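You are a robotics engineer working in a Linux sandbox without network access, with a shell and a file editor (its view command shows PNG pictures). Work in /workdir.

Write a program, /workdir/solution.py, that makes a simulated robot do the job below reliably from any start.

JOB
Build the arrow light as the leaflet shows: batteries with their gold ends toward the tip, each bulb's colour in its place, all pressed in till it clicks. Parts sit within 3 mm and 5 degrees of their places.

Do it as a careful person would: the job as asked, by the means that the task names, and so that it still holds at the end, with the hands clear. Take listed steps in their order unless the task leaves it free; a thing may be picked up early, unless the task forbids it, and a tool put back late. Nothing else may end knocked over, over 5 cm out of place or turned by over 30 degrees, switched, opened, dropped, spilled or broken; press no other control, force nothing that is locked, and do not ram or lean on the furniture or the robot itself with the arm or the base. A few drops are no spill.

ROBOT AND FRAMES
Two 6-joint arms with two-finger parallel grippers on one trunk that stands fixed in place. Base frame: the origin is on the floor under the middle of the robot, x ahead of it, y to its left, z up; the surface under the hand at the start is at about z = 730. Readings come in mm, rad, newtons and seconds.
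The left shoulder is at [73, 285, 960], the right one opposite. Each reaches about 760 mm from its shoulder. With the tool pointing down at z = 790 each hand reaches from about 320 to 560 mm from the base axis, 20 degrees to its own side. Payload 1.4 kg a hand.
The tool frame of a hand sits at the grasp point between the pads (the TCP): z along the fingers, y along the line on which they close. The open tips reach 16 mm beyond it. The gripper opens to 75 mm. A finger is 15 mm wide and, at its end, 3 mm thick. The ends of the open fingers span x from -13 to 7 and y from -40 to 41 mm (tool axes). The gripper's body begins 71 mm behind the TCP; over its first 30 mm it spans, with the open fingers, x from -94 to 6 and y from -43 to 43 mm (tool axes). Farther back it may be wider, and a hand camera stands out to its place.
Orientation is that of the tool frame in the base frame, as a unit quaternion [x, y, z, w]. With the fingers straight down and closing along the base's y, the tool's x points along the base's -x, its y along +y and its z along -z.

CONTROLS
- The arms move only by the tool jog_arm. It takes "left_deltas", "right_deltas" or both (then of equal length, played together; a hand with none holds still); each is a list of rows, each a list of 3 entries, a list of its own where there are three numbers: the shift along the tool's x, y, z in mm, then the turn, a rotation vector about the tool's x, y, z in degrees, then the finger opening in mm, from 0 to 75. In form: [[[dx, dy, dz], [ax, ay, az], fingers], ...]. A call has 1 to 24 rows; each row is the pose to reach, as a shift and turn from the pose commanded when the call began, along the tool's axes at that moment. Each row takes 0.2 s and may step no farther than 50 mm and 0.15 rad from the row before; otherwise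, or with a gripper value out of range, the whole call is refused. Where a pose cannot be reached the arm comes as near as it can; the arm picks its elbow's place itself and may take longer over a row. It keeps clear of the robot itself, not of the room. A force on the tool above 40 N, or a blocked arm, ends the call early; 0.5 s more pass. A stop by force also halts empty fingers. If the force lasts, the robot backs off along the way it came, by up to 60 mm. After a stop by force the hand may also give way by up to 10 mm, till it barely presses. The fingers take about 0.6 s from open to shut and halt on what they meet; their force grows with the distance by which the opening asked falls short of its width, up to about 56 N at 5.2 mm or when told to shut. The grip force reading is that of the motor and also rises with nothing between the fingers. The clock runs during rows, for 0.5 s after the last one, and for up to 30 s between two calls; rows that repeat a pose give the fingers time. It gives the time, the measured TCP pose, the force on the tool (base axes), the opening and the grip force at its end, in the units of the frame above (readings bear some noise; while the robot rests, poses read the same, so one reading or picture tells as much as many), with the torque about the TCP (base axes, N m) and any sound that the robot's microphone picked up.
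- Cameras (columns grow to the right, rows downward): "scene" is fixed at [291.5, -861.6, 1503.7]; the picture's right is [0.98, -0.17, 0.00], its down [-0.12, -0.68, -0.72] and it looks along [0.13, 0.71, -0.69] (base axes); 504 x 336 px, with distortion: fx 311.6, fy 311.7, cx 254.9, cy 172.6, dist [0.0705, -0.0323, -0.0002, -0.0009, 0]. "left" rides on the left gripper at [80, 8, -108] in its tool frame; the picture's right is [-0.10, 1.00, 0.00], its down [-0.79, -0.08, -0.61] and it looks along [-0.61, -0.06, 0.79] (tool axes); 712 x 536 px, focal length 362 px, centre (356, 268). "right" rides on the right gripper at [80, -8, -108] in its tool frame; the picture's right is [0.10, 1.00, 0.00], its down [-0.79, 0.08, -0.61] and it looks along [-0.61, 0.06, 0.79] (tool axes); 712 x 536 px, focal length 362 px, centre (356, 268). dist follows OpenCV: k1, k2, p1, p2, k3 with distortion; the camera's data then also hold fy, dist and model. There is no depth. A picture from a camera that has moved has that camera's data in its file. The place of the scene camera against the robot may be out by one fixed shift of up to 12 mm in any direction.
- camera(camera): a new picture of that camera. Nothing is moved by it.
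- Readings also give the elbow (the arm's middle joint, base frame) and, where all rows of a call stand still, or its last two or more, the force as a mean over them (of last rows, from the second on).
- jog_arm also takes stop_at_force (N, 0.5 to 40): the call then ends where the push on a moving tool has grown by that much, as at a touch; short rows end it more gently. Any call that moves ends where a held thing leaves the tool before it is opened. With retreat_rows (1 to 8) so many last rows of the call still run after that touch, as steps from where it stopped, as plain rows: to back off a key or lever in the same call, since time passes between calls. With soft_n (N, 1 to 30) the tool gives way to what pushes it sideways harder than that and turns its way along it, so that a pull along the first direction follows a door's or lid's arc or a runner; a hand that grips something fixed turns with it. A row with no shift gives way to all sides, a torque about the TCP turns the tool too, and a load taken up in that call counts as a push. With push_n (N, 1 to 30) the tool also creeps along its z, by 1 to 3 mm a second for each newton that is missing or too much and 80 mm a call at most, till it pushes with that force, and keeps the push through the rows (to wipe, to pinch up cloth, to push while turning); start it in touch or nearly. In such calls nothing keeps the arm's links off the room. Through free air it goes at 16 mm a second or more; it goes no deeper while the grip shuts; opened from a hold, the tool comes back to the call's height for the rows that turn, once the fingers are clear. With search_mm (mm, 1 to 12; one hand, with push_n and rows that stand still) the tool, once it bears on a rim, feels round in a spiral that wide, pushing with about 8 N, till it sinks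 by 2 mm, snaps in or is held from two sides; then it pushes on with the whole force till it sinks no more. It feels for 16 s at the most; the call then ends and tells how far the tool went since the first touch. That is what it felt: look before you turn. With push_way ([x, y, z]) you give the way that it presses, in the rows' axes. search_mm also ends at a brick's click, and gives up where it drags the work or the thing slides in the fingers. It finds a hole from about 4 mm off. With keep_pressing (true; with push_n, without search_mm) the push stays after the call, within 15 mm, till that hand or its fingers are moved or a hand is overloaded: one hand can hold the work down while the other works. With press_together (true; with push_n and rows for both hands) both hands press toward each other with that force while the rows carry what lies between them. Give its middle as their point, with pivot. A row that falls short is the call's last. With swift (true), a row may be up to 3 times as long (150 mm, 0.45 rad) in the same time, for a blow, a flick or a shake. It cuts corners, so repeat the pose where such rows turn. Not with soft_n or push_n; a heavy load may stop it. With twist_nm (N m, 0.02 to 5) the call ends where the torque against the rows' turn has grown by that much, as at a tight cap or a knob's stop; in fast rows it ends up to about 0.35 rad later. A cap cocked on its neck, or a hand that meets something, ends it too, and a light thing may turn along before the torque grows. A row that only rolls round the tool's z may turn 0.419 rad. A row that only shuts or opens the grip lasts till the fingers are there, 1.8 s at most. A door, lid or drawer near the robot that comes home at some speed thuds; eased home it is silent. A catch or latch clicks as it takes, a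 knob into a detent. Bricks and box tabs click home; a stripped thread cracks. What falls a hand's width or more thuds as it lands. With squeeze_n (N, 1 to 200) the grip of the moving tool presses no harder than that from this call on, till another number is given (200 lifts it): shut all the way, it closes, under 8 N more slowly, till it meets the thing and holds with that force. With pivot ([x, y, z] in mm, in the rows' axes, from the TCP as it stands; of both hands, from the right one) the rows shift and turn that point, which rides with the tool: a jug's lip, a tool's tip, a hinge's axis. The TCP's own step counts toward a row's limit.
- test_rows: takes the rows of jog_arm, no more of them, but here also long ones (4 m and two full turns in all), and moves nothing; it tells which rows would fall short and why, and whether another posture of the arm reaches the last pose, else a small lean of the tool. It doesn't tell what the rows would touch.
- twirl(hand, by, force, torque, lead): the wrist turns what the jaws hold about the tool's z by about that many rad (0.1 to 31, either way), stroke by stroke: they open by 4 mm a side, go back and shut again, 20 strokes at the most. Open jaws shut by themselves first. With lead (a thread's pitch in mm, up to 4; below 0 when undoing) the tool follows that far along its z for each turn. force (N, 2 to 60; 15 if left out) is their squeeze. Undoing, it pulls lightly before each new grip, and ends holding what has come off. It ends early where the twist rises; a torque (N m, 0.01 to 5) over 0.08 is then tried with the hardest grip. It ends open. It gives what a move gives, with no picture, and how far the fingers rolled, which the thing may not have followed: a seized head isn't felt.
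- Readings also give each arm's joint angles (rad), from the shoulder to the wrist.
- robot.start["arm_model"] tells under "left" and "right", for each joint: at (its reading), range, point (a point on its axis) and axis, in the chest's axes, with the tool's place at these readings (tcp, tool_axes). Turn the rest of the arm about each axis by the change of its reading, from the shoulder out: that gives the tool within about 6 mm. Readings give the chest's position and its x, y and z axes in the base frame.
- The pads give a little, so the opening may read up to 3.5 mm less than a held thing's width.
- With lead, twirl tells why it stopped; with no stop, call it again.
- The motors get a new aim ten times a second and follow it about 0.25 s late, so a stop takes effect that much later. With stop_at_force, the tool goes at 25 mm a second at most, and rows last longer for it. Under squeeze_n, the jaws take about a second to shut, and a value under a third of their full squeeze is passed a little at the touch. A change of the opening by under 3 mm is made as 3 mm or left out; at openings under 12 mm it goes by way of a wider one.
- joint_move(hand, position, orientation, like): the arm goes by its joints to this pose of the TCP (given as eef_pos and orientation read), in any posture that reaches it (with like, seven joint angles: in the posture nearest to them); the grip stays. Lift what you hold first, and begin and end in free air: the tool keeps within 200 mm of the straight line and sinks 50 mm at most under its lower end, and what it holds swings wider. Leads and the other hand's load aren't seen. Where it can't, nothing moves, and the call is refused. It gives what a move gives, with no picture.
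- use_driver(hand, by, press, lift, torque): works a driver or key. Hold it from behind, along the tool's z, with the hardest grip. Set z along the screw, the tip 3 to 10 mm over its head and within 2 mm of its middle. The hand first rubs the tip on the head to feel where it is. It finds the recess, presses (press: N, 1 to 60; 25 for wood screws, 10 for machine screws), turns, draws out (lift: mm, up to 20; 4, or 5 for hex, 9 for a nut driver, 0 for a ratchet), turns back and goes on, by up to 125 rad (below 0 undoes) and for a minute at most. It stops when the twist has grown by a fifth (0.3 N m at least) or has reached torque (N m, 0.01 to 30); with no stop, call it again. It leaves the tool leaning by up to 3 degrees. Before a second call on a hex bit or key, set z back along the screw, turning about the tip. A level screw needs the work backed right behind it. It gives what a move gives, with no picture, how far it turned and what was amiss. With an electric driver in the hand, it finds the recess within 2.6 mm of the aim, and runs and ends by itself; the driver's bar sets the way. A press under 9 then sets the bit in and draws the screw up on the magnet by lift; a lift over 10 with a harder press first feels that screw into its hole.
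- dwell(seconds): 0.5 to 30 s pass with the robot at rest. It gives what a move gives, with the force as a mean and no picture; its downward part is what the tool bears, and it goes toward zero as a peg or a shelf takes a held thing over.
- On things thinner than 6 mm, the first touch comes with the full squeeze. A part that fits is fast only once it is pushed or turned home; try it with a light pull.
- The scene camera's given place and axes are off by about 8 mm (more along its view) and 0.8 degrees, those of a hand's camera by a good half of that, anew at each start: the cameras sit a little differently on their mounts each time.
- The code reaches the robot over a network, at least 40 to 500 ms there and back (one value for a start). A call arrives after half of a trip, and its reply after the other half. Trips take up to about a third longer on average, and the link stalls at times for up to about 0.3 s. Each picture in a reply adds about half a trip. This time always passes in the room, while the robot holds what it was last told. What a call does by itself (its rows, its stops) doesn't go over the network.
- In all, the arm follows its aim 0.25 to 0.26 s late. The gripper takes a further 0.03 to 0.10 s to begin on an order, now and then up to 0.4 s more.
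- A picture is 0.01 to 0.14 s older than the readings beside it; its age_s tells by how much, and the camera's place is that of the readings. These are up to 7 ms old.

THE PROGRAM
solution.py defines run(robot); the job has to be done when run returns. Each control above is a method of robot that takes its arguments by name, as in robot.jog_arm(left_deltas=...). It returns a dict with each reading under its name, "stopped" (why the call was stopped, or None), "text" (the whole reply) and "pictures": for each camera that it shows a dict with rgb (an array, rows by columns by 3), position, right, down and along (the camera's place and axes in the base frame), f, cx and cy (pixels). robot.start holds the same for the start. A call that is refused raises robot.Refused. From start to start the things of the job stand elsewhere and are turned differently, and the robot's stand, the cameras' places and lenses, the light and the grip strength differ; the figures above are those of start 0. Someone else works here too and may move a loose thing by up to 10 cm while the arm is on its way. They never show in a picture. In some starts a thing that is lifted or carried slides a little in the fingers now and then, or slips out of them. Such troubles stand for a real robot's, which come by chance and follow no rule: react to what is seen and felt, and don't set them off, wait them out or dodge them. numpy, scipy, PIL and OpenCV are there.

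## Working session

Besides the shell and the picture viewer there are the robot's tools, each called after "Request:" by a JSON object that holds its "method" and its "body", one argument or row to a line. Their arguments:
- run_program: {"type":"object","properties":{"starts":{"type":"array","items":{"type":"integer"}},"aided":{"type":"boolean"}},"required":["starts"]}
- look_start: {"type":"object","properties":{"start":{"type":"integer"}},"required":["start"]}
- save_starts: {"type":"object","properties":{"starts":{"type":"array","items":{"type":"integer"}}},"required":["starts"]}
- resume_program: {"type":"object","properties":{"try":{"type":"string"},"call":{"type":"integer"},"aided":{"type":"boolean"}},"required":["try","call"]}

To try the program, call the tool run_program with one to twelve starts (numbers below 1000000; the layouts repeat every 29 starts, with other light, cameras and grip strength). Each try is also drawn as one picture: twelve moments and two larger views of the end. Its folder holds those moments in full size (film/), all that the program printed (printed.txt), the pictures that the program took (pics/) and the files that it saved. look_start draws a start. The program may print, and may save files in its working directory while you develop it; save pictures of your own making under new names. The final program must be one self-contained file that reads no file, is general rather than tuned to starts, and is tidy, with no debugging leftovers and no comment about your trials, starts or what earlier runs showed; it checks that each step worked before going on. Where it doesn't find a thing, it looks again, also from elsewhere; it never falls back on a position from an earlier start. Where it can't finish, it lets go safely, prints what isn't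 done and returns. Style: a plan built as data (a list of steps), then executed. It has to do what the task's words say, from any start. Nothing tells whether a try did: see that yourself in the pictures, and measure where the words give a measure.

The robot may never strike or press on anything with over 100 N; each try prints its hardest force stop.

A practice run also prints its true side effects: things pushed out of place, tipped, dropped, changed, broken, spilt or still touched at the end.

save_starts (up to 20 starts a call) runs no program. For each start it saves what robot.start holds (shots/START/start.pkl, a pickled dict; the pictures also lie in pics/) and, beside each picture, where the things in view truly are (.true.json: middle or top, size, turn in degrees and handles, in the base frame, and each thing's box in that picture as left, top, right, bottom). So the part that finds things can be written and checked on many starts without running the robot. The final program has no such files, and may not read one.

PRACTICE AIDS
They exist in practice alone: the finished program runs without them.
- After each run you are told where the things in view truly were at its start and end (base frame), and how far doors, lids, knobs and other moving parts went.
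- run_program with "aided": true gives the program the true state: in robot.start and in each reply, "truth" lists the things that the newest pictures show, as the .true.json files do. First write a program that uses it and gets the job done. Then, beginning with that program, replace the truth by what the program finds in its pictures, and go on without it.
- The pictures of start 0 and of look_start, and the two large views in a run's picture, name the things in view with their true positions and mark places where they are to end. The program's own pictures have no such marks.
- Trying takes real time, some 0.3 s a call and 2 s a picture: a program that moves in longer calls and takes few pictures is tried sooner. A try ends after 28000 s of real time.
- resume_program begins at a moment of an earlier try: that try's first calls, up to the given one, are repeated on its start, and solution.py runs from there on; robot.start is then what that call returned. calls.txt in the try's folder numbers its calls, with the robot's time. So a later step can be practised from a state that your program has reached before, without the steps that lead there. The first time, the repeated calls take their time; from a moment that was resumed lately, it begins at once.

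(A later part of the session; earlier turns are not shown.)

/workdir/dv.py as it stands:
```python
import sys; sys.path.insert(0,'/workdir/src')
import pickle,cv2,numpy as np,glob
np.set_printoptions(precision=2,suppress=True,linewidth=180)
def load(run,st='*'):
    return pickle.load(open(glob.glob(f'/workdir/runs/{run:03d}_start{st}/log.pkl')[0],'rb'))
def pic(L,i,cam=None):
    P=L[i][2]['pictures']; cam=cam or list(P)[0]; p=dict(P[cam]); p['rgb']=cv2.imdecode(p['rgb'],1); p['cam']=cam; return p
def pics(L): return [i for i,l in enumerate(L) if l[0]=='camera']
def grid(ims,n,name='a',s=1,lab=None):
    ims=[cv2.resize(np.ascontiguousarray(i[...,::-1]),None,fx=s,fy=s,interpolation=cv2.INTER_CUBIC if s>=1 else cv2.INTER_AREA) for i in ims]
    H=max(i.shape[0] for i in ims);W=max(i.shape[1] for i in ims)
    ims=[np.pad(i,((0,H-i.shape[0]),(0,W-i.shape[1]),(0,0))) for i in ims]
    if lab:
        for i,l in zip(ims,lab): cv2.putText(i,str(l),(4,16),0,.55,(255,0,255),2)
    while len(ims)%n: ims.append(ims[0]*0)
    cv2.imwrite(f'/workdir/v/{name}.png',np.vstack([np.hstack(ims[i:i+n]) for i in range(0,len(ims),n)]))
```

Request:
{"method": "run_program", "body": {
  "starts": [68,69,70,71,72,73,74,75,76,77,78,79],
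  "aided": true
}}

```text
start 68: the program ran to its end; ended at 2238 s after 1354 calls; force stops 2, the hardest at 40 N; side effects: arrow bulb9 on the floor; picture: runs/039_start68/film.png
truly, at the start (base frame, mm): arrow light case middle [556.0, -63.0, 754.0], turned -91.0 degrees; teal arrow face middle [533.0, 246.0, 760.0], turned -90.0 degrees; white party plaque middle [652.0, -395.0, 746.0], turned -109.0 degrees; black switch knob middle [523.0, 419.0, 740.0], turned 88.0 degrees; blue and gold battery middle [563.0, -404.0, 746.0], turned -179.0 degrees; blue and gold battery middle [433.0, -493.0, 737.0], turned 72.0 degrees; red push-in bulb middle [565.0, -472.0, 750.0], turned -127.0 degrees; yellow push-in bulb middle [553.0, -526.0, 750.0], turned 176.0 degrees; blue push-in bulb middle [639.0, -501.0, 750.0], turned -110.0 degrees; red push-in bulb middle [532.0, -368.0, 762.0], turned -90.0 degrees; yellow push-in bulb middle [419.0, -248.0, 741.0], turned 179.0 degrees; blue push-in bulb middle [480.0, -340.0, 762.0], turned -90.0 degrees; red push-in bulb middle [515.0, -272.0, 750.0], turned 19.0 degrees; yellow push-in bulb middle [633.0, -577.0, 741.0], turned -62.0 degrees; blue push-in bulb middle [648.0, -250.0, 750.0], turned -10.0 degrees; arrow face board middle [533.0, 249.0, 740.0], turned -90.0 degrees
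truly, at the end (base frame, mm): arrow light case middle [372.0, 23.0, 754.0], turned -49.0 degrees; teal arrow face middle [372.0, 24.0, 773.0], turned -49.0 degrees; white party plaque middle [329.0, 72.0, 775.0], turned -48.0 degrees; black switch knob middle [407.0, -16.0, 778.0], turned -24.0 degrees; red push-in bulb middle [388.0, 56.0, 781.0], turned -138.0 degrees; yellow push-in bulb middle [354.0, 93.0, 781.0], turned -130.0 degrees; blue push-in bulb middle [321.0, 131.0, 781.0], turned -173.0 degrees; red push-in bulb middle [272.0, 87.0, 781.0], turned 42.0 degrees; yellow push-in bulb middle [305.0, 50.0, 781.0], turned -106.0 degrees; blue push-in bulb middle [338.0, 12.0, 781.0], turned 16.0 degrees; red push-in bulb middle [366.0, -48.0, 781.0], turned -117.0 degrees; yellow birthday t-shirt middle [350.0, 519.0, 758.0], its own corners (two of the hem, then the upper outer ends) [[287.0, 537.0, 732.0], [316.0, 450.0, 732.0], [346.0, 423.0, 731.0], [306.0, 601.0, 731.0]], the middle of its top edge [450.0, 498.0, 732.0], 20% lying open; bulb board middle [560.0, -395.0, 741.0], turned -90.0 degrees; arrow face board middle [533.0, 249.0, 740.0], turned -90.0 degrees
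case: stopped in row 9 (right hand): the held thing left the tool; the commanded pose is now the measured one
battery at the tail: the battery does not go in
plaque: the fingers did not get down round the plaque
plaque: stopped in row 9 (right hand): the held thing left the tool; the commanded pose is now the measured one
blue bulb on the wing: the blue bulb on the wing is not in its place
blue bulb on the wing: no blue is to be seen
blue bulb on the wing: no blue is to be seen
GAVE UP blue bulb on the wing
clicked 12 clock 2238.4 cpu 163

start 69: the program ran to its end; ended at 1605 s after 915 calls; force stops 0; side effects: none; picture: runs/039_start69/film.png
truly, at the start (base frame, mm): arrow light case middle [501.0, -8.0, 754.0], turned 179.0 degrees; teal arrow face middle [572.0, 293.0, 760.0], turned -86.0 degrees; white party plaque middle [610.0, -499.0, 743.0], turned -177.0 degrees; black switch knob middle [475.0, 413.0, 749.0], turned -86.0 degrees; blue and gold battery middle [570.0, -410.0, 746.0], turned 81.0 degrees; blue and gold battery middle [660.0, -448.0, 746.0], turned -22.0 degrees; red push-in bulb middle [499.0, -569.0, 741.0], turned 110.0 degrees; yellow push-in bulb middle [632.0, -159.0, 741.0], turned -9.0 degrees; blue push-in bulb middle [532.0, -428.0, 762.0], turned -90.0 degrees; red push-in bulb middle [495.0, -117.0, 741.0], turned -63.0 degrees; yellow push-in bulb middle [641.0, -357.0, 750.0], turned -110.0 degrees; blue push-in bulb middle [441.0, -353.0, 743.0], turned -58.0 degrees; red push-in bulb middle [506.0, -190.0, 744.0], turned 159.0 degrees; yellow push-in bulb middle [417.0, -406.0, 741.0], turned 94.0 degrees; blue push-in bulb middle [586.0, -279.0, 750.0], turned 114.0 degrees; bulb board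 middle [560.0, -345.0, 741.0], turned -90.0 degrees
truly, at the end (base frame, mm): arrow light case middle [381.0, -36.0, 754.0], turned 97.0 degrees; teal arrow face middle [382.0, -36.0, 773.0], turned 97.0 degrees; white party plaque middle [389.0, -100.0, 775.0], turned 97.0 degrees; black switch knob middle [375.0, 16.0, 778.0], turned -140.0 degrees; red push-in bulb middle [427.0, -146.0, 781.0], turned -149.0 degrees; yellow push-in bulb middle [369.0, 69.0, 781.0], turned -44.0 degrees; blue push-in bulb middle [324.0, 7.0, 781.0], turned 34.0 degrees; red push-in bulb middle [427.0, 19.0, 781.0], turned -124.0 degrees; yellow push-in bulb middle [421.0, -96.0, 781.0], turned 156.0 degrees; blue push-in bulb middle [415.0, -47.0, 781.0], turned 153.0 degrees; red push-in bulb middle [350.0, -54.0, 781.0], turned 164.0 degrees; yellow push-in bulb middle [356.0, -104.0, 781.0], turned 117.0 degrees; blue push-in bulb middle [361.0, -153.0, 781.0], turned 112.0 degrees; yellow birthday t-shirt middle [350.0, 569.0, 758.0], its own corners (two of the hem, then the upper outer ends) [[287.0, 587.0, 732.0], [316.0, 500.0, 732.0], [346.0, 473.0, 731.0], [306.0, 651.0, 731.0]], the middle of its top edge [450.0, 548.0, 732.0], 20% lying open; bulb board middle [560.0, -342.0, 741.0], turned -90.0 degrees; arrow face board middle [572.0, 295.0, 740.0], turned -86.0 degrees
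clicked 13 clock 1605.2 cpu 166

start 70: the program ran to its end; ended at 1551 s after 852 calls; force stops 0; side effects: none; picture: runs/039_start70/film.png
truly, at the start (base frame, mm): arrow light case middle [500.0, 81.0, 754.0], turned -90.0 degrees; teal arrow face middle [493.0, 406.0, 760.0], turned -94.0 degrees; white party plaque middle [630.0, -308.0, 744.0], turned -121.0 degrees; black switch knob middle [416.0, 540.0, 749.0], turned -94.0 degrees; blue and gold battery middle [534.0, -326.0, 746.0], turned -33.0 degrees; blue and gold battery middle [629.0, -222.0, 744.0], turned 175.0 degrees; red push-in bulb middle [592.0, -168.0, 750.0], turned 111.0 degrees; yellow push-in bulb middle [377.0, -150.0, 741.0], turned -149.0 degrees; blue push-in bulb middle [543.0, -56.0, 741.0], turned 33.0 degrees; red push-in bulb middle [533.0, -397.0, 744.0], turned -16.0 degrees; yellow push-in bulb middle [469.0, -369.0, 750.0], turned 32.0 degrees; blue push-in bulb middle [430.0, -190.0, 762.0], turned -90.0 degrees; red push-in bulb middle [487.0, -109.0, 750.0], turned 96.0 degrees; yellow push-in bulb middle [388.0, -88.0, 743.0], turned 136.0 degrees; blue push-in bulb middle [400.0, -274.0, 750.0], turned 155.0 degrees; bulb board middle [510.0, -245.0, 741.0], turned -90.0 degrees
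truly, at the end (base frame, mm): arrow light case middle [321.0, 2.0, 754.0], turned 72.0 degrees; teal arrow face middle [321.0, 2.0, 773.0], turned 72.0 degrees; white party plaque middle [302.0, -60.0, 775.0], turned 72.0 degrees; black switch knob middle [337.0, 52.0, 778.0], turned 179.0 degrees; red push-in bulb middle [285.0, -2.0, 781.0], turned -4.0 degrees; yellow push-in bulb middle [270.0, -49.0, 781.0], turned -112.0 degrees; blue push-in bulb middle [287.0, 65.0, 781.0], turned 122.0 degrees; red push-in bulb middle [386.0, 33.0, 781.0], turned 158.0 degrees; yellow push-in bulb middle [333.0, -70.0, 781.0], turned 129.0 degrees; blue push-in bulb middle [348.0, -22.0, 781.0], turned -83.0 degrees; red push-in bulb middle [317.0, -117.0, 781.0], turned 90.0 degrees; yellow push-in bulb middle [354.0, 102.0, 781.0], turned -150.0 degrees; blue push-in bulb middle [254.0, -97.0, 781.0], turned -58.0 degrees; yellow birthday t-shirt middle [300.0, 669.0, 758.0], its own corners (two of the hem, then the upper outer ends) [[237.0, 687.0, 732.0], [266.0, 600.0, 732.0], [296.0, 573.0, 731.0], [256.0, 751.0, 731.0]], the middle of its top edge [400.0, 648.0, 732.0], 20% lying open; arrow face board middle [494.0, 408.0, 740.0], turned -94.0 degrees; bulb board middle [510.0, -245.0, 741.0], turned -90.0 degrees
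clicked 13 clock 1550.8 cpu 120

start 71: the program ran to its end; ended at 1401 s after 710 calls; force stops 0; side effects: none; picture: runs/039_start71/film.png
truly, at the start (base frame, mm): arrow light case middle [433.0, -44.0, 754.0], turned 15.0 degrees; teal arrow face middle [518.0, 259.0, 760.0], turned -88.0 degrees; white party plaque middle [518.0, -551.0, 745.0], turned 87.0 degrees; black switch knob middle [425.0, 384.0, 749.0], turned -88.0 degrees; blue and gold battery middle [385.0, -555.0, 737.0], turned -14.0 degrees; red push-in bulb middle [430.0, -505.0, 762.0], turned -90.0 degrees; yellow push-in bulb middle [430.0, -285.0, 762.0], turned -90.0 degrees; blue push-in bulb middle [593.0, -471.0, 750.0], turned -10.0 degrees; red push-in bulb middle [695.0, -357.0, 741.0], turned -164.0 degrees; yellow push-in bulb middle [582.0, -365.0, 750.0], turned -32.0 degrees; blue push-in bulb middle [367.0, -368.0, 741.0], turned 154.0 degrees; red push-in bulb middle [482.0, -313.0, 762.0], turned -90.0 degrees; yellow push-in bulb middle [442.0, -576.0, 741.0], turned -61.0 degrees; blue push-in bulb middle [430.0, -450.0, 762.0], turned -90.0 degrees; arrow face board middle [518.0, 262.0, 740.0], turned -88.0 degrees; bulb board middle [510.0, -395.0, 741.0], turned -90.0 degrees
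truly, at the end (base frame, mm): arrow light case middle [371.0, -1.0, 754.0], turned -36.0 degrees; teal arrow face middle [371.0, -1.0, 773.0], turned -36.0 degrees; white party plaque middle [319.0, 37.0, 775.0], turned -36.0 degrees; black switch knob middle [414.0, -32.0, 778.0], turned -155.0 degrees; red push-in bulb middle [381.0, -72.0, 781.0], turned 120.0 degrees; yellow push-in bulb middle [300.0, 10.0, 781.0], turned -98.0 degrees; red push-in bulb middle [259.0, 39.0, 781.0], turned -52.0 degrees; yellow push-in bulb middle [457.0, -63.0, 781.0], turned 162.0 degrees; blue push-in bulb middle [340.0, -20.0, 781.0], turned -7.0 degrees; red push-in bulb middle [379.0, 34.0, 781.0], turned -109.0 degrees; blue push-in bulb middle [442.0, 12.0, 781.0], turned 7.0 degrees; yellow birthday t-shirt middle [300.0, 519.0, 758.0], its own corners (two of the hem, then the upper outer ends) [[237.0, 537.0, 732.0], [266.0, 450.0, 732.0], [296.0, 423.0, 731.0], [256.0, 601.0, 731.0]], the middle of its top edge [400.0, 498.0, 732.0], 20% lying open; bulb board middle [513.0, -396.0, 741.0], turned -89.0 degrees; arrow face board middle [517.0, 262.0, 740.0], turned -88.0 degrees
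plaque: the plaque cannot go in as it is held
clicked 13 clock 1400.9 cpu 99

start 72: the program ran to its end; ended at 2249 s after 1239 calls; force stops 0; side effects: arrow bulb6 on the floor; picture: runs/039_start72/film.png
truly, at the start (base frame, mm): arrow light case middle [547.0, 41.0, 754.0], turned -88.0 degrees; teal arrow face middle [560.0, 352.0, 760.0], turned -90.0 degrees; white party plaque middle [641.0, -329.0, 746.0], turned 178.0 degrees; black switch knob middle [472.0, 480.0, 749.0], turned -90.0 degrees; blue and gold battery middle [554.0, -469.0, 737.0], turned -39.0 degrees; blue and gold battery middle [634.0, -258.0, 746.0], turned 142.0 degrees; red push-in bulb middle [438.0, -447.0, 741.0], turned -113.0 degrees; yellow push-in bulb middle [521.0, -155.0, 750.0], turned -47.0 degrees; blue push-in bulb middle [554.0, -375.0, 752.0], turned 167.0 degrees; red push-in bulb middle [701.0, -353.0, 741.0], turned -24.0 degrees; yellow push-in bulb middle [722.0, -217.0, 743.0], turned 174.0 degrees; blue push-in bulb middle [448.0, -269.0, 750.0], turned 154.0 degrees; red push-in bulb middle [418.0, -99.0, 741.0], turned -30.0 degrees; yellow push-in bulb middle [643.0, -450.0, 743.0], turned -30.0 degrees; blue push-in bulb middle [480.0, -350.0, 762.0], turned -90.0 degrees; bulb board middle [560.0, -295.0, 741.0], turned -90.0 degrees
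truly, at the end (base frame, mm): arrow light case middle [367.0, 41.0, 754.0], turned -36.0 degrees; teal arrow face middle [367.0, 41.0, 773.0], turned -35.0 degrees; white party plaque middle [314.0, 78.0, 775.0], turned -35.0 degrees; black switch knob middle [410.0, 10.0, 778.0], turned -103.0 degrees; red push-in bulb middle [377.0, -30.0, 781.0], turned -132.0 degrees; yellow push-in bulb middle [334.0, 105.0, 781.0], turned -114.0 degrees; blue push-in bulb middle [293.0, 134.0, 781.0], turned -99.0 degrees; red push-in bulb middle [375.0, 76.0, 781.0], turned 60.0 degrees; yellow push-in bulb middle [453.0, -21.0, 781.0], turned 26.0 degrees; red push-in bulb middle [255.0, 81.0, 781.0], turned 11.0 degrees; yellow push-in bulb middle [296.0, 52.0, 781.0], turned 171.0 degrees; blue push-in bulb middle [336.0, 23.0, 781.0], turned 59.0 degrees; yellow birthday t-shirt middle [350.0, 619.0, 758.0], its own corners (two of the hem, then the upper outer ends) [[287.0, 637.0, 732.0], [316.0, 550.0, 732.0], [346.0, 523.0, 731.0], [306.0, 701.0, 731.0]], the middle of its top edge [450.0, 598.0, 732.0], 20% lying open; arrow face board middle [560.0, 355.0, 740.0], turned -90.0 degrees; bulb board middle [560.0, -295.0, 741.0], turned -90.0 degrees
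battery in the middle: the battery is not where it was
blue bulb on the wing: the blue bulb on the wing is not in its place
blue bulb on the wing: no blue is to be seen
blue bulb on the wing: no blue is to be seen
GAVE UP blue bulb on the wing
clicked 12 clock 2248.4 cpu 169

start 73: the program ran to its end; ended at 1400 s after 848 calls; force stops 0; side effects: none; picture: runs/039_start73/film.png
truly, at the start (base frame, mm): arrow light case middle [492.0, -15.0, 754.0], turned 1.0 degrees; teal arrow face middle [477.0, 288.0, 760.0], turned -104.0 degrees; white party plaque middle [436.0, -506.0, 744.0], turned 134.0 degrees; black switch knob middle [423.0, 433.0, 749.0], turned -104.0 degrees; blue and gold battery middle [403.0, -304.0, 746.0], turned 143.0 degrees; blue and gold battery middle [616.0, -334.0, 746.0], turned -20.0 degrees; red push-in bulb middle [635.0, -371.0, 743.0], turned 30.0 degrees; yellow push-in bulb middle [402.0, -202.0, 750.0], turned 124.0 degrees; blue push-in bulb middle [519.0, -420.0, 750.0], turned 24.0 degrees; red push-in bulb middle [482.0, -318.0, 762.0], turned -90.0 degrees; yellow push-in bulb middle [590.0, -476.0, 750.0], turned -108.0 degrees; blue push-in bulb middle [611.0, -240.0, 750.0], turned -71.0 degrees; red push-in bulb middle [541.0, -173.0, 741.0], turned 104.0 degrees; yellow push-in bulb middle [367.0, -339.0, 741.0], turned -147.0 degrees; blue push-in bulb middle [472.0, -136.0, 741.0], turned -131.0 degrees; arrow face board middle [478.0, 290.0, 740.0], turned -104.0 degrees
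truly, at the end (base frame, mm): arrow light case middle [387.0, -19.0, 754.0], turned -24.0 degrees; teal arrow face middle [387.0, -19.0, 773.0], turned -24.0 degrees; white party plaque middle [328.0, 7.0, 775.0], turned -24.0 degrees; black switch knob middle [435.0, -40.0, 778.0], turned 144.0 degrees; red push-in bulb middle [269.0, -2.0, 781.0], turned 166.0 degrees; yellow push-in bulb middle [483.0, -62.0, 781.0], turned 139.0 degrees; blue push-in bulb middle [296.0, 58.0, 781.0], turned -100.0 degrees; red push-in bulb middle [387.0, 17.0, 781.0], turned -100.0 degrees; yellow push-in bulb middle [341.0, 37.0, 781.0], turned 171.0 degrees; blue push-in bulb middle [453.0, 8.0, 781.0], turned -161.0 degrees; red push-in bulb middle [411.0, -87.0, 781.0], turned 145.0 degrees; yellow push-in bulb middle [314.0, -23.0, 781.0], turned 101.0 degrees; blue push-in bulb middle [360.0, -43.0, 781.0], turned 77.0 degrees; yellow birthday t-shirt middle [300.0, 569.0, 758.0], its own corners (two of the hem, then the upper outer ends) [[237.0, 587.0, 732.0], [266.0, 500.0, 732.0], [296.0, 473.0, 731.0], [256.0, 651.0, 731.0]], the middle of its top edge [400.0, 548.0, 732.0], 20% lying open; bulb board middle [510.0, -345.0, 741.0], turned -90.0 degrees; arrow face board middle [478.0, 290.0, 740.0], turned -104.0 degrees
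battery in the middle: the battery in the middle does not click
plaque: the plaque is not where it was
clicked 13 clock 1400.2 cpu 111

start 74: the program ran to its end; ended at 1456 s after 871 calls; force stops 0; side effects: none; picture: runs/039_start74/film.png
truly, at the start (base frame, mm): arrow light case middle [450.0, -10.0, 754.0], turned -4.0 degrees; teal arrow face middle [469.0, 283.0, 760.0], turned -101.0 degrees; white party plaque middle [540.0, -430.0, 746.0], turned -90.0 degrees; black switch knob middle [408.0, 425.0, 749.0], turned -101.0 degrees; blue and gold battery middle [631.0, -335.0, 743.0], turned -175.0 degrees; blue and gold battery middle [402.0, -343.0, 746.0], turned 38.0 degrees; red push-in bulb middle [501.0, -229.0, 750.0], turned -27.0 degrees; yellow push-in bulb middle [550.0, -214.0, 750.0], turned -83.0 degrees; blue push-in bulb middle [364.0, -509.0, 741.0], turned -116.0 degrees; red push-in bulb middle [485.0, -501.0, 743.0], turned 3.0 degrees; yellow push-in bulb middle [596.0, -472.0, 750.0], turned 110.0 degrees; blue push-in bulb middle [597.0, -403.0, 750.0], turned -64.0 degrees; red push-in bulb middle [603.0, -260.0, 750.0], turned 93.0 degrees; yellow push-in bulb middle [355.0, -279.0, 741.0], turned 121.0 degrees; blue push-in bulb middle [383.0, -198.0, 743.0], turned 162.0 degrees; bulb board middle [510.0, -345.0, 741.0], turned -90.0 degrees
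truly, at the end (base frame, mm): arrow light case middle [371.0, -16.0, 754.0], turned -36.0 degrees; teal arrow face middle [371.0, -16.0, 773.0], turned -36.0 degrees; white party plaque middle [319.0, 22.0, 775.0], turned -36.0 degrees; black switch knob middle [413.0, -47.0, 778.0], turned -118.0 degrees; red push-in bulb middle [379.0, 19.0, 781.0], turned -162.0 degrees; yellow push-in bulb middle [299.0, -4.0, 781.0], turned -130.0 degrees; red push-in bulb middle [380.0, -87.0, 781.0], turned 82.0 degrees; yellow push-in bulb middle [338.0, 49.0, 781.0], turned -124.0 degrees; blue push-in bulb middle [298.0, 78.0, 781.0], turned -142.0 degrees; red push-in bulb middle [259.0, 25.0, 781.0], turned -111.0 degrees; yellow birthday t-shirt middle [300.0, 569.0, 758.0], its own corners (two of the hem, then the upper outer ends) [[237.0, 587.0, 732.0], [266.0, 500.0, 732.0], [296.0, 473.0, 731.0], [256.0, 651.0, 731.0]], the middle of its top edge [400.0, 548.0, 732.0], 20% lying open; arrow face board middle [469.0, 285.0, 740.0], turned -101.0 degrees; bulb board middle [510.0, -345.0, 741.0], turned -90.0 degrees
battery at the tail: the battery cannot go in as it is held
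clicked 13 clock 1455.9 cpu 128

start 75: the program ran to its end; ended at 1722 s after 848 calls; force stops 1, the hardest at 40 N; side effects: none; picture: runs/039_start75/film.png
truly, at the start (base frame, mm): arrow light case middle [415.0, 78.0, 754.0], turned -5.0 degrees; teal arrow face middle [482.0, 382.0, 760.0], turned -99.0 degrees; white party plaque middle [396.0, -403.0, 744.0], turned -92.0 degrees; black switch knob middle [415.0, 521.0, 749.0], turned -99.0 degrees; blue and gold battery middle [515.0, -150.0, 746.0], turned -92.0 degrees; blue and gold battery middle [389.0, -140.0, 743.0], turned -163.0 degrees; red push-in bulb middle [447.0, -403.0, 743.0], turned -133.0 degrees; yellow push-in bulb middle [565.0, -462.0, 741.0], turned 53.0 degrees; blue push-in bulb middle [598.0, -151.0, 750.0], turned -143.0 degrees; red push-in bulb middle [481.0, -220.0, 762.0], turned -91.0 degrees; yellow push-in bulb middle [597.0, -237.0, 752.0], turned -157.0 degrees; blue push-in bulb middle [627.0, -363.0, 745.0], turned 1.0 degrees; red push-in bulb middle [558.0, -284.0, 751.0], turned 149.0 degrees; yellow push-in bulb middle [324.0, -195.0, 741.0], turned -22.0 degrees; blue push-in bulb middle [371.0, -288.0, 741.0], turned -153.0 degrees; bulb board middle [509.0, -248.0, 741.0], turned -91.0 degrees
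truly, at the end (base frame, mm): arrow light case middle [365.0, 22.0, 754.0], turned -36.0 degrees; teal arrow face middle [365.0, 21.0, 773.0], turned -36.0 degrees; white party plaque middle [313.0, 60.0, 775.0], turned -37.0 degrees; black switch knob middle [408.0, -9.0, 778.0], turned -139.0 degrees; red push-in bulb middle [373.0, 57.0, 781.0], turned -100.0 degrees; yellow push-in bulb middle [450.0, -41.0, 781.0], turned 33.0 degrees; blue push-in bulb middle [292.0, 116.0, 781.0], turned -119.0 degrees; red push-in bulb middle [253.0, 63.0, 781.0], turned 68.0 degrees; yellow push-in bulb middle [333.0, 86.0, 781.0], turned -152.0 degrees; blue push-in bulb middle [436.0, 34.0, 781.0], turned -143.0 degrees; red push-in bulb middle [374.0, -49.0, 781.0], turned -108.0 degrees; yellow push-in bulb middle [294.0, 33.0, 781.0], turned -148.0 degrees; blue push-in bulb middle [334.0, 4.0, 781.0], turned -126.0 degrees; yellow birthday t-shirt middle [300.0, 669.0, 758.0], its own corners (two of the hem, then the upper outer ends) [[237.0, 687.0, 732.0], [266.0, 600.0, 732.0], [296.0, 573.0, 731.0], [256.0, 751.0, 731.0]], the middle of its top edge [400.0, 648.0, 732.0], 20% lying open; arrow face board middle [483.0, 384.0, 740.0], turned -99.0 degrees; bulb board middle [509.0, -248.0, 741.0], turned -91.0 degrees
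yellow bulb left of the plaque: the yellow does not go in
clicked 13 clock 1721.9 cpu 123

start 76: the program ran to its end; ended at 1493 s after 856 calls; force stops 0; side effects: none; picture: runs/039_start76/film.png
truly, at the start (base frame, mm): arrow light case middle [458.0, 29.0, 754.0], turned 173.0 degrees; teal arrow face middle [490.0, 351.0, 760.0], turned -93.0 degrees; white party plaque middle [540.0, -380.0, 746.0], turned -90.0 degrees; black switch knob middle [409.0, 484.0, 749.0], turned -93.0 degrees; blue and gold battery middle [595.0, -195.0, 746.0], turned -21.0 degrees; blue and gold battery middle [583.0, -345.0, 746.0], turned 111.0 degrees; red push-in bulb middle [460.0, -491.0, 741.0], turned 34.0 degrees; yellow push-in bulb middle [431.0, -148.0, 750.0], turned 78.0 degrees; blue push-in bulb middle [372.0, -330.0, 743.0], turned -151.0 degrees; red push-in bulb middle [359.0, -255.0, 741.0], turned 121.0 degrees; yellow push-in bulb middle [637.0, -375.0, 741.0], turned -113.0 degrees; blue push-in bulb middle [356.0, -229.0, 741.0], turned 155.0 degrees; red push-in bulb middle [518.0, -100.0, 741.0], turned -53.0 degrees; yellow push-in bulb middle [339.0, -356.0, 741.0], turned -28.0 degrees; blue push-in bulb middle [606.0, -260.0, 750.0], turned -126.0 degrees; bulb board middle [510.0, -295.0, 741.0], turned -90.0 degrees
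truly, at the end (base frame, mm): arrow light case middle [355.0, -59.0, 754.0], turned 48.0 degrees; teal arrow face middle [356.0, -59.0, 773.0], turned 48.0 degrees; white party plaque middle [312.0, -107.0, 775.0], turned 48.0 degrees; black switch knob middle [391.0, -21.0, 778.0], turned -170.0 degrees; red push-in bulb middle [427.0, -58.0, 781.0], turned 34.0 degrees; yellow push-in bulb middle [288.0, -85.0, 781.0], turned 33.0 degrees; blue push-in bulb middle [370.0, -92.0, 781.0], turned 11.0 degrees; red push-in bulb middle [303.0, -166.0, 781.0], turned 142.0 degrees; yellow push-in bulb middle [336.0, -129.0, 781.0], turned 111.0 degrees; blue push-in bulb middle [254.0, -122.0, 781.0], turned -177.0 degrees; red push-in bulb middle [321.0, -48.0, 781.0], turned 48.0 degrees; yellow push-in bulb middle [426.0, 19.0, 781.0], turned 97.0 degrees; blue push-in bulb middle [350.0, 12.0, 781.0], turned -172.0 degrees; yellow birthday t-shirt middle [300.0, 619.0, 758.0], its own corners (two of the hem, then the upper outer ends) [[237.0, 637.0, 732.0], [266.0, 550.0, 732.0], [296.0, 523.0, 731.0], [256.0, 701.0, 731.0]], the middle of its top edge [400.0, 598.0, 732.0], 20% lying open; arrow face board middle [490.0, 354.0, 740.0], turned -93.0 degrees; bulb board middle [510.0, -295.0, 741.0], turned -90.0 degrees
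battery in the middle: the battery cannot go in as it is held
clicked 13 clock 1493.0 cpu 109

start 77: the program ran to its end; ended at 1565 s after 841 calls; force stops 0; side effects: none; picture: runs/039_start77/film.png
truly, at the start (base frame, mm): arrow light case middle [458.0, -17.0, 754.0], turned -176.0 degrees; teal arrow face middle [478.0, 302.0, 760.0], turned -89.0 degrees; white party plaque middle [594.0, -500.0, 744.0], turned -147.0 degrees; blue and gold battery middle [540.0, -245.0, 750.0], turned -90.0 degrees; blue and gold battery middle [367.0, -260.0, 737.0], turned -94.0 degrees; red push-in bulb middle [605.0, -263.0, 750.0], turned -151.0 degrees; yellow push-in bulb middle [380.0, -405.0, 741.0], turned -177.0 degrees; blue push-in bulb middle [619.0, -364.0, 750.0], turned -6.0 degrees; red push-in bulb middle [605.0, -189.0, 741.0], turned 36.0 degrees; yellow push-in bulb middle [513.0, -416.0, 750.0], turned 99.0 degrees; blue push-in bulb middle [368.0, -165.0, 741.0], turned -28.0 degrees; red push-in bulb middle [482.0, -263.0, 762.0], turned -90.0 degrees; yellow push-in bulb middle [510.0, -476.0, 750.0], turned -101.0 degrees; blue push-in bulb middle [508.0, -554.0, 741.0], turned -135.0 degrees; arrow face board middle [478.0, 305.0, 740.0], turned -89.0 degrees; bulb board middle [510.0, -345.0, 741.0], turned -90.0 degrees
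truly, at the end (base frame, mm): arrow light case middle [416.0, -41.0, 754.0], turned 133.0 degrees; teal arrow face middle [416.0, -41.0, 773.0], turned 133.0 degrees; white party plaque middle [459.0, -89.0, 775.0], turned 133.0 degrees; black switch knob middle [381.0, -3.0, 778.0], turned -82.0 degrees; red push-in bulb middle [421.0, 30.0, 781.0], turned -112.0 degrees; yellow push-in bulb middle [436.0, -111.0, 781.0], turned 162.0 degrees; blue push-in bulb middle [469.0, -148.0, 781.0], turned 178.0 degrees; red push-in bulb middle [518.0, -103.0, 781.0], turned -147.0 degrees; yellow push-in bulb middle [345.0, 36.0, 781.0], turned -177.0 degrees; blue push-in bulb middle [451.0, -30.0, 781.0], turned -112.0 degrees; red push-in bulb middle [402.0, -74.0, 781.0], turned -132.0 degrees; yellow push-in bulb middle [484.0, -66.0, 781.0], turned -139.0 degrees; blue push-in bulb middle [345.0, -40.0, 781.0], turned -24.0 degrees; yellow birthday t-shirt middle [300.0, 569.0, 758.0], its own corners (two of the hem, then the upper outer ends) [[237.0, 587.0, 732.0], [266.0, 500.0, 732.0], [296.0, 473.0, 731.0], [256.0, 651.0, 731.0]], the middle of its top edge [400.0, 548.0, 732.0], 20% lying open; arrow face board middle [478.0, 305.0, 740.0], turned -89.0 degrees; bulb board middle [510.0, -345.0, 741.0], turned -90.0 degrees
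battery in the middle: the battery is not where it was
clicked 13 clock 1564.6 cpu 113

start 78: the program ran to its end; ended at 1544 s after 821 calls; force stops 0; side effects: none; picture: runs/039_start78/film.png
truly, at the start (base frame, mm): arrow light case middle [451.0, 9.0, 754.0], turned -178.0 degrees; teal arrow face middle [507.0, 360.0, 760.0], turned -88.0 degrees; white party plaque middle [600.0, -269.0, 746.0], turned -110.0 degrees; black switch knob middle [414.0, 484.0, 749.0], turned -88.0 degrees; blue and gold battery middle [609.0, -153.0, 746.0], turned -69.0 degrees; blue and gold battery middle [378.0, -335.0, 737.0], turned 86.0 degrees; red push-in bulb middle [430.0, -405.0, 762.0], turned -90.0 degrees; yellow push-in bulb middle [452.0, -101.0, 741.0], turned 47.0 degrees; blue push-in bulb middle [555.0, -375.0, 750.0], turned -10.0 degrees; red push-in bulb middle [499.0, -166.0, 750.0], turned -132.0 degrees; yellow push-in bulb middle [686.0, -441.0, 741.0], turned 148.0 degrees; blue push-in bulb middle [519.0, -437.0, 750.0], turned -117.0 degrees; red push-in bulb middle [574.0, -131.0, 743.0], turned 42.0 degrees; yellow push-in bulb middle [572.0, -449.0, 743.0], turned -132.0 degrees; blue push-in bulb middle [430.0, -350.0, 762.0], turned -90.0 degrees; arrow face board middle [507.0, 363.0, 740.0], turned -88.0 degrees
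truly, at the end (base frame, mm): arrow light case middle [372.0, 22.0, 754.0], turned -36.0 degrees; teal arrow face middle [372.0, 22.0, 773.0], turned -36.0 degrees; white party plaque middle [320.0, 60.0, 775.0], turned -36.0 degrees; black switch knob middle [415.0, -9.0, 778.0], turned -118.0 degrees; red push-in bulb middle [381.0, -49.0, 781.0], turned -66.0 degrees; yellow push-in bulb middle [301.0, 33.0, 781.0], turned 118.0 degrees; blue push-in bulb middle [443.0, 35.0, 781.0], turned -129.0 degrees; red push-in bulb middle [380.0, 57.0, 781.0], turned -127.0 degrees; yellow push-in bulb middle [457.0, -40.0, 781.0], turned -169.0 degrees; red push-in bulb middle [260.0, 63.0, 781.0], turned -27.0 degrees; yellow birthday t-shirt middle [300.0, 619.0, 758.0], its own corners (two of the hem, then the upper outer ends) [[237.0, 637.0, 732.0], [266.0, 550.0, 732.0], [296.0, 523.0, 731.0], [256.0, 701.0, 731.0]], the middle of its top edge [400.0, 598.0, 732.0], 20% lying open; arrow face board middle [507.0, 362.0, 740.0], turned -88.0 degrees; bulb board middle [510.0, -295.0, 741.0], turned -90.0 degrees
clicked 13 clock 1543.5 cpu 106

start 79: the program ran to its end; ended at 1451 s after 849 calls; force stops 0; side effects: none; picture: runs/039_start79/film.png
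truly, at the start (base frame, mm): arrow light case middle [482.0, 10.0, 754.0], turned -173.0 degrees; teal arrow face middle [571.0, 313.0, 760.0], turned -86.0 degrees; white party plaque middle [590.0, -430.0, 746.0], turned -90.0 degrees; black switch knob middle [476.0, 434.0, 749.0], turned -86.0 degrees; blue and gold battery middle [642.0, -388.0, 746.0], turned 97.0 degrees; blue and gold battery middle [590.0, -340.0, 750.0], turned 97.0 degrees; red push-in bulb middle [556.0, -504.0, 743.0], turned -53.0 degrees; yellow push-in bulb middle [540.0, -204.0, 750.0], turned -29.0 degrees; blue push-in bulb middle [732.0, -430.0, 741.0], turned -139.0 degrees; red push-in bulb middle [429.0, -365.0, 741.0], turned -149.0 degrees; yellow push-in bulb middle [647.0, -296.0, 750.0], turned -14.0 degrees; blue push-in bulb middle [480.0, -290.0, 762.0], turned -90.0 degrees; red push-in bulb middle [440.0, -509.0, 741.0], turned -94.0 degrees; yellow push-in bulb middle [651.0, -129.0, 743.0], turned -164.0 degrees; blue push-in bulb middle [480.0, -400.0, 762.0], turned -90.0 degrees
truly, at the end (base frame, mm): arrow light case middle [385.0, -100.0, 754.0], turned 180.0 degrees; teal arrow face middle [386.0, -100.0, 773.0], turned 180.0 degrees; white party plaque middle [450.0, -100.0, 775.0], turned 180.0 degrees; black switch knob middle [333.0, -100.0, 778.0], turned -132.0 degrees; red push-in bulb middle [400.0, -133.0, 781.0], turned 170.0 degrees; yellow push-in bulb middle [450.0, -133.0, 781.0], turned 120.0 degrees; blue push-in bulb middle [400.0, -67.0, 781.0], turned 92.0 degrees; red push-in bulb middle [500.0, -67.0, 781.0], turned -128.0 degrees; yellow push-in bulb middle [450.0, -67.0, 781.0], turned -127.0 degrees; blue push-in bulb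 middle [500.0, -133.0, 781.0], turned -109.0 degrees; red push-in bulb middle [336.0, -48.0, 781.0], turned 74.0 degrees; yellow push-in bulb middle [280.0, -100.0, 781.0], turned 38.0 degrees; blue push-in bulb middle [336.0, -152.0, 781.0], turned -115.0 degrees; yellow birthday t-shirt middle [350.0, 569.0, 758.0], its own corners (two of the hem, then the upper outer ends) [[287.0, 587.0, 732.0], [316.0, 500.0, 732.0], [346.0, 473.0, 731.0], [306.0, 651.0, 731.0]], the middle of its top edge [450.0, 548.0, 732.0], 20% lying open; bulb board middle [556.0, -344.0, 741.0], turned -88.0 degrees; arrow face board middle [572.0, 315.0, 740.0], turned -87.0 degrees
battery in the middle: the battery is not where it was
battery in the middle: stopped in row 3 (right hand): the held thing left the tool; the commanded pose is now the measured one
clicked 13 clock 1450.8 cpu 133
```

```bash
cd /workdir; for s in 68 72; do awk '/======== 14/{f=1} f' runs/039_start$s/trace.txt | head -48 | cut -c1-190; echo; done
```

```text
 944  1706 ======== 14 blue bulb on the wing cpu 135
 947  1711 look r ['board'] 
 947  1711 inspect blue [ 730.5 -201.3  742.8] ax[0.95, 0.19, 0.26] flat=True s36 err[-1.   0.9 -0.5]
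 950  1717 look r [] 
 950  1717 close_on right blue [ 732.1 -197.2  744.4] ax[0.94, 0.21, 0.26] flat=True s36 err[0.7 4.9 1.1] tool [ 726.5 -198.4  747. ] lean47 roll0 yaw13 cost 3.9 hold (0, 0, 0) 25.7
 953  1722 reach [ 1.5 -1.  -0.7] F0.0
 956  1726 reach [2.4 0.1 2. ] F0.1
 956  1726 height_over 2.0 F[2.1 0.  0.1]
 957  1728 close_on width 24.4 G [0.8 0.  5.6] z[-0.84, 0.0, 0.54] x[0.54, -0.0, 0.84]
 959  1730 look r [] 
 959  1730 feel w24.4 [0.4 0.3 4.1] z[-0.84, 0.01, 0.54] x[0.54, -0.02, 0.84] err[1.1 3.6 5.5]
 959  1730 set_aside 
 962  1738 look r ['board'] 
 962  1738 feel w24.1 [0.6 0.2 3.7] z[-0.84, 0.0, 0.54] x[0.54, -0.05, 0.84] err[-2.   0.4  1.2]
 965  1742 reach [-3.7 -0.7 -0.6] F0.1
 968  1748 set_aside blue [ 340.  -330.   742.9] ax[0.17, -0.95, 0.26] flat=False s1000
 971  1753 look r ['board'] 
 971  1753 inspect blue [ 336.1 -326.2  743.3] ax[0.24, -0.93, 0.26] flat=True s45 err[-3.1  1.2  0. ]
 974  1759 look r ['board'] 
 974  1759 close_on right blue [ 335.7 -325.5  742.1] ax[0.25, -0.93, 0.26] flat=True s45 err[-3.6  1.9 -1.2] tool [ 336.1 -327.4  748.1] lean-36 roll0 yaw-75 cost 4.6 hold (0, 0, 0) 25.7
 976  1762 reach [-0.1 -0.   0.9] F0.5
 979  1766 reach [-3.8  2.   1. ] F2.8
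 979  1766 height_over 1.8 F[-1.7  0.3  2.8]
 980  1768 close_on width 24.8 G [-4.5  0.   5.6] z[-0.62, 0.0, -0.78] x[-0.78, 0.0, 0.62]
 982  1771 look r [] 
 982  1771 feel w24.8 [-3.6  0.3  5.1] z[-0.62, -0.02, -0.78] x[-0.78, 0.02, 0.62] err[-3.4  1.8  0.5]
 985  1777 look r ['board', 'case'] (368.1,23.7,-48.4) err[-3.9  0.7  0. ] dyaw0.6
 985  1777 feel w24.8 [-2.9  0.1  3.2] z[-0.63, -0.02, -0.78] x[-0.78, 0.01, 0.63] err[-2.5  0.4 -0.7]
 985  1777 lower [435.8  22.5 791.2] lean39 roll-1 yaw-18
 986  1780 height_over 5.8 F[ 0.8 -0.4  0. ]
 987  1782 height_over 0.5 F[ 0.1 -0.3  3.9]
 987  1782 lower h0.5 off[ 3.  -0.5] F[ 0.1 -0.3  3.9] search False
 988  1782 look r ['case'] (368.6,23.2,-48.3) err[-3.4  0.2  0. ] dyaw0.7
 988  1782 feel w24.8 [-2.6 -0.1  2.8] z[-0.63, -0.02, -0.78] x[-0.78, 0.02, 0.63] err[-3.3  0.1 -0.3]
 988  1782 miss [-1.6  0.6  0.2] turn [-0.8 -0.6  0. ]
 991  1787 press_home hard 0
 994  1791 look r ['case'] (368.5,23.1,-48.4) err[-3.5  0.1  0. ] dyaw0.6
 994  1791 shows False err[  4.2 -12.4 -34.5]
 997  1794 look r ['case'] (369.0,23.1,-48.3) err[-3.   0.1  0. ] dyaw0.7
 997  1794 shows False err[-16.3   6.7 -48.5]
1001  1804 look r ['case'] (368.8,23.3,-48.3) err[-3.2  0.3  0. ] dyaw0.7
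1001  1804 shows False err[ 27.5   3.9 -70.5]
1005  1812 look r ['case'] (368.9,23.2,-48.3) err[-3.1  0.2  0. ] dyaw0.7
1005  1812 shows False err[  1.6  10.8 -96.5]
1005  1812 disown blue bulb on the wing
1005  1812 FAILED the blue bulb on the wing is not in its place ['attempt:2428', 'new:2526', 'press_home:2398', 'confirm:2362']
1005  1812 recover held False width 20.8
1008  1815 look r ['case'] (368.9,23.2,-48.4) err[-3.1  0.2  0. ] dyaw0.6

 835  1643 ======== 14 blue bulb on the wing cpu 136
 838  1648 look r ['board'] 
 838  1648 inspect blue [ 456.3 -266.1  751.9] ax[0.92, 0.22, 0.33] flat=False s33 err[ 0.1  0.9 -1.1]
 842  1657 look r ['board'] 
 842  1657 close_on right blue [ 456.2 -266.3  754.2] ax[0.93, 0.22, 0.29] flat=False s33 err[-0.2  0.8  1.6] tool [ 452.3 -266.1  759.2] lean20 roll0 yaw-2 cost 3.4 hold (0, 0, 0) 25.7
 845  1663 reach [-0.9 -0.5 -0.7] F-1.1
 847  1666 reach [ 0.5 -0.3  0. ] F-0.1
 847  1666 height_over 0.0 F[ 0.8  0.7 -0.1]
 848  1668 close_on width 25.8 G [-2.2  0.   5.8] z[-0.97, 0.25, 0.05] x[0.07, 0.09, 0.99]
 850  1671 look r ['board'] 
 850  1671 feel w25.8 [-3.2  0.1  5.8] z[-0.97, 0.24, 0.02] x[0.07, 0.17, 0.98] err[-0.2  0.8  1.3]
 850  1671 set_aside 
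 853  1677 look r ['board'] 
 853  1677 feel w25.8 [-3.5  0.   6.4] z[-0.97, 0.25, 0.0] x[0.07, 0.25, 0.96] err[1.1 0.3 0.3]
 854  1680 reach [-1.7  0.2  0.4] F0.9
 857  1686 set_aside blue [ 340.  -290.   742.9] ax[0.48, 0.84, 0.26] flat=False s1000
 860  1690 look r ['board'] 
 860  1690 inspect blue [ 326.5 -287.5  743.3] ax[0.47, 0.84, 0.26] flat=True s23 err[-0.7 -0.1  0. ]
 863  1695 look r [] 
 863  1695 close_on right blue [ 325.9 -290.   743.7] ax[0.39, 0.89, 0.26] flat=True s23 err[-0.6 -3.   0.4] tool [ 326.7 -288.3  749.8] lean-36 roll0 yaw66 cost 5.0 hold (0, 0, 0) 25.7
 864  1697 reach [0.6 0.8 1.5] F1.1
 865  1700 reach [-1.5 -0.9  0.3] F1.5
 865  1700 height_over 0.7 F[-1.6 -0.7  1.5]
 866  1702 close_on width 24.2 G [-3.5 -0.   5.3] z[-0.63, 0.0, -0.78] x[-0.78, -0.0, 0.63]
 868  1704 look r [] 
 868  1704 feel w24.2 [-3.7  0.   4.3] z[-0.63, 0.05, -0.78] x[-0.78, -0.03, 0.63] err[ 0.1 -2.4  2.5]
 872  1714 look r ['case'] (366.3,40.4,-35.1) err[-0.7 -0.6  0. ] dyaw0.9
 872  1714 feel w24.2 [-3.5  0.1  4. ] z[-0.63, 0.02, -0.78] x[-0.77, -0.05, 0.63] err[-0.1  0.6 -1. ]
 872  1714 lower [431.4  54.6 791.4] lean39 roll1 yaw-3
 873  1718 height_over 4.7 F[ 0.1 -0.3  1.6]
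 874  1719 height_over 0.4 F[-0.6 -1.   4.3]
 874  1719 lower h0.4 off[ 2.9 -0.8] F[-0.6 -1.   4.3] search False
 875  1719 look r ['case'] (366.5,40.0,-35.2) err[-0.5 -1.   0. ] dyaw0.8
 875  1719 feel w24.2 [-3.3  0.1  4. ] z[-0.63, 0.01, -0.78] x[-0.77, -0.05, 0.63] err[ 0.6 -0.5 -1. ]
 875  1719 miss [-0.7  0.5 -0.4] turn [-0.3 -0.6  0. ]
 878  1725 press_home hard 0
 881  1731 look r ['case'] (366.5,40.4,-35.2) err[-0.5 -0.6  0. ] dyaw0.8
 881  1731 shows False err[  5.9 -11.6 -33.5]
 884  1734 look r ['case'] (366.6,40.4,-35.1) err[-0.4 -0.6  0. ] dyaw0.9
 884  1734 shows False err[ -3.   11.4 -48.5]
 888  1745 look r ['case'] (366.5,40.5,-35.1) err[-0.5 -0.5  0. ] dyaw0.9
 888  1745 shows False err[ 28.9   9.6 -85.5]
 892  1754 look r ['case'] (366.5,40.7,-35.1) err[-0.5 -0.3  0. ] dyaw0.9
 892  1754 shows False err[  6.9  16.7 -83.5]
 892  1754 disown blue bulb on the wing
 892  1754 FAILED the blue bulb on the wing is not in its place ['attempt:2428', 'new:2526', 'press_home:2398', 'confirm:2362']
 892  1754 recover held False width 21.2
 895  1758 look r ['case'] (366.5,40.6,-35.1) err[-0.5 -0.4  0. ] dyaw0.9
```

```bash
cd /workdir && wc -l src/*.py && cat an.py && cat tr.sh && cat cfg.py
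```

```text
   247 src/arm.py
   135 src/cal.py
   114 src/dev.py
   824 src/job.py
   139 src/kin.py
   256 src/parts.py
   236 src/plan.py
   178 src/see.py
   122 src/shapes.py
   309 src/vis.py
  2560 total
exec(open('solution.py').read())
import sys,glob,json
from dv import grid
def folder(run,st): return glob.glob(f'/workdir/runs/{run:03d}_start{st}')[0]
import functools
@functools.cache
def logs(run,st): return pickle.load(open(folder(run,st)+'/log.pkl','rb'))
def getview(run,st,d):
    f=picfile(run,st,d['n']);p=json.load(open(f[:-3]+'json'));p['rgb']=cv2.imread(f)[...,::-1]
    v=View(p,d['white']);v.hand,v.q,v.camera,v.tool=d['hand'],d['q'],d['camera'],d['tool'];v.mask=finger_mask(v,d['mount'],d['width'],4);v.found={};v.d=d;return v
def viewat(run,st,n): return getview(run,st,[d for d in logs(run,st)[1] if d['n']==n][0])
def u8(v): return np.clip(v.im,0,255).astype(np.uint8)
def crop(v,X,half=28,size=300,*shapes):
    c=v.sees(X);s=size/2/(half*v.f/apply(inv(v.camera),X)[2]);M=np.array([[s,0,size/2-s*c[0]],[0,s,size/2-s*c[1]]])
    im=cv2.warpAffine(u8(v),M,(size,size),flags=cv2.INTER_CUBIC)
    for shape,T in shapes:
        for p in v.sees(apply(T,shape.samples(v,inv(v.camera)@T)[0])): cv2.circle(im,tuple(np.round(M@[*p,1]).astype(int).tolist()),1,(0,255,0),-1)
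    return im
def over(v,*shapes):
    im=u8(v).copy()
    for shape,T in shapes:
        for p in v.sees(apply(T,shape.samples(v,inv(v.camera)@T)[0])): cv2.circle(im,tuple(np.round(p).astype(int).tolist()),1,(0,255,0),-1)
    return im
def calls(run,st,a,b,h):
    for n,name,k,r in logs(run,st)[0]:
        if a<=n<=b and h+'_eef_pos' in r: print(n,name,len(k.get(h+'_deltas',[])),r['clock'],ft(pose(Rot.from_quat(r[h+'_orientation']).as_matrix(),r[h+'_eef_pos'])),'F',r[h+'_ft_force'],'w',r[h+'_gripper_width'],r['stopped'] or '',r.get('heard') or '')
def state(run,st,i): return restore(folder(run,st)+f'/c{i}.pkl',None)
def picfile(run,st,n):
    F=sorted((f for f in glob.glob(folder(run,st)+'/pics/*.png') if '/000_' not in f),key=lambda f:int(f.split('/')[-1].split('_')[0]));N=[l[0] for l in logs(run,st)[0] if l[1]=='camera']
    return F[N.index(n)+max(0,len(F)-len(N))]
def load(run,st,i):
    d = named(); d['robot'] = None
    class U(pickle.Unpickler):
        def persistent_load(s, k): return d[k]
    j=U(open(folder(run,st)+f'/c{i}.pkl', 'rb')).load()[1]
    for p in j.loose: p.snags=[]
    return j
#!/bin/bash
# run start from to [filter]
awk -v a=$3 -v b=$4 '$1+0>=a && $1+0<=b && $1 ~ /^[0-9]+$/' runs/$(printf %03d $1)_start$2/trace.txt | grep -v -E "${5:-XXXX}" | sed -E "s/\['attempt.*, ('[^']*', '[^']*')\]/\1/; s/the commanded pose.*//; s/  +/ /g" | cut -c1-175
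last=99
```

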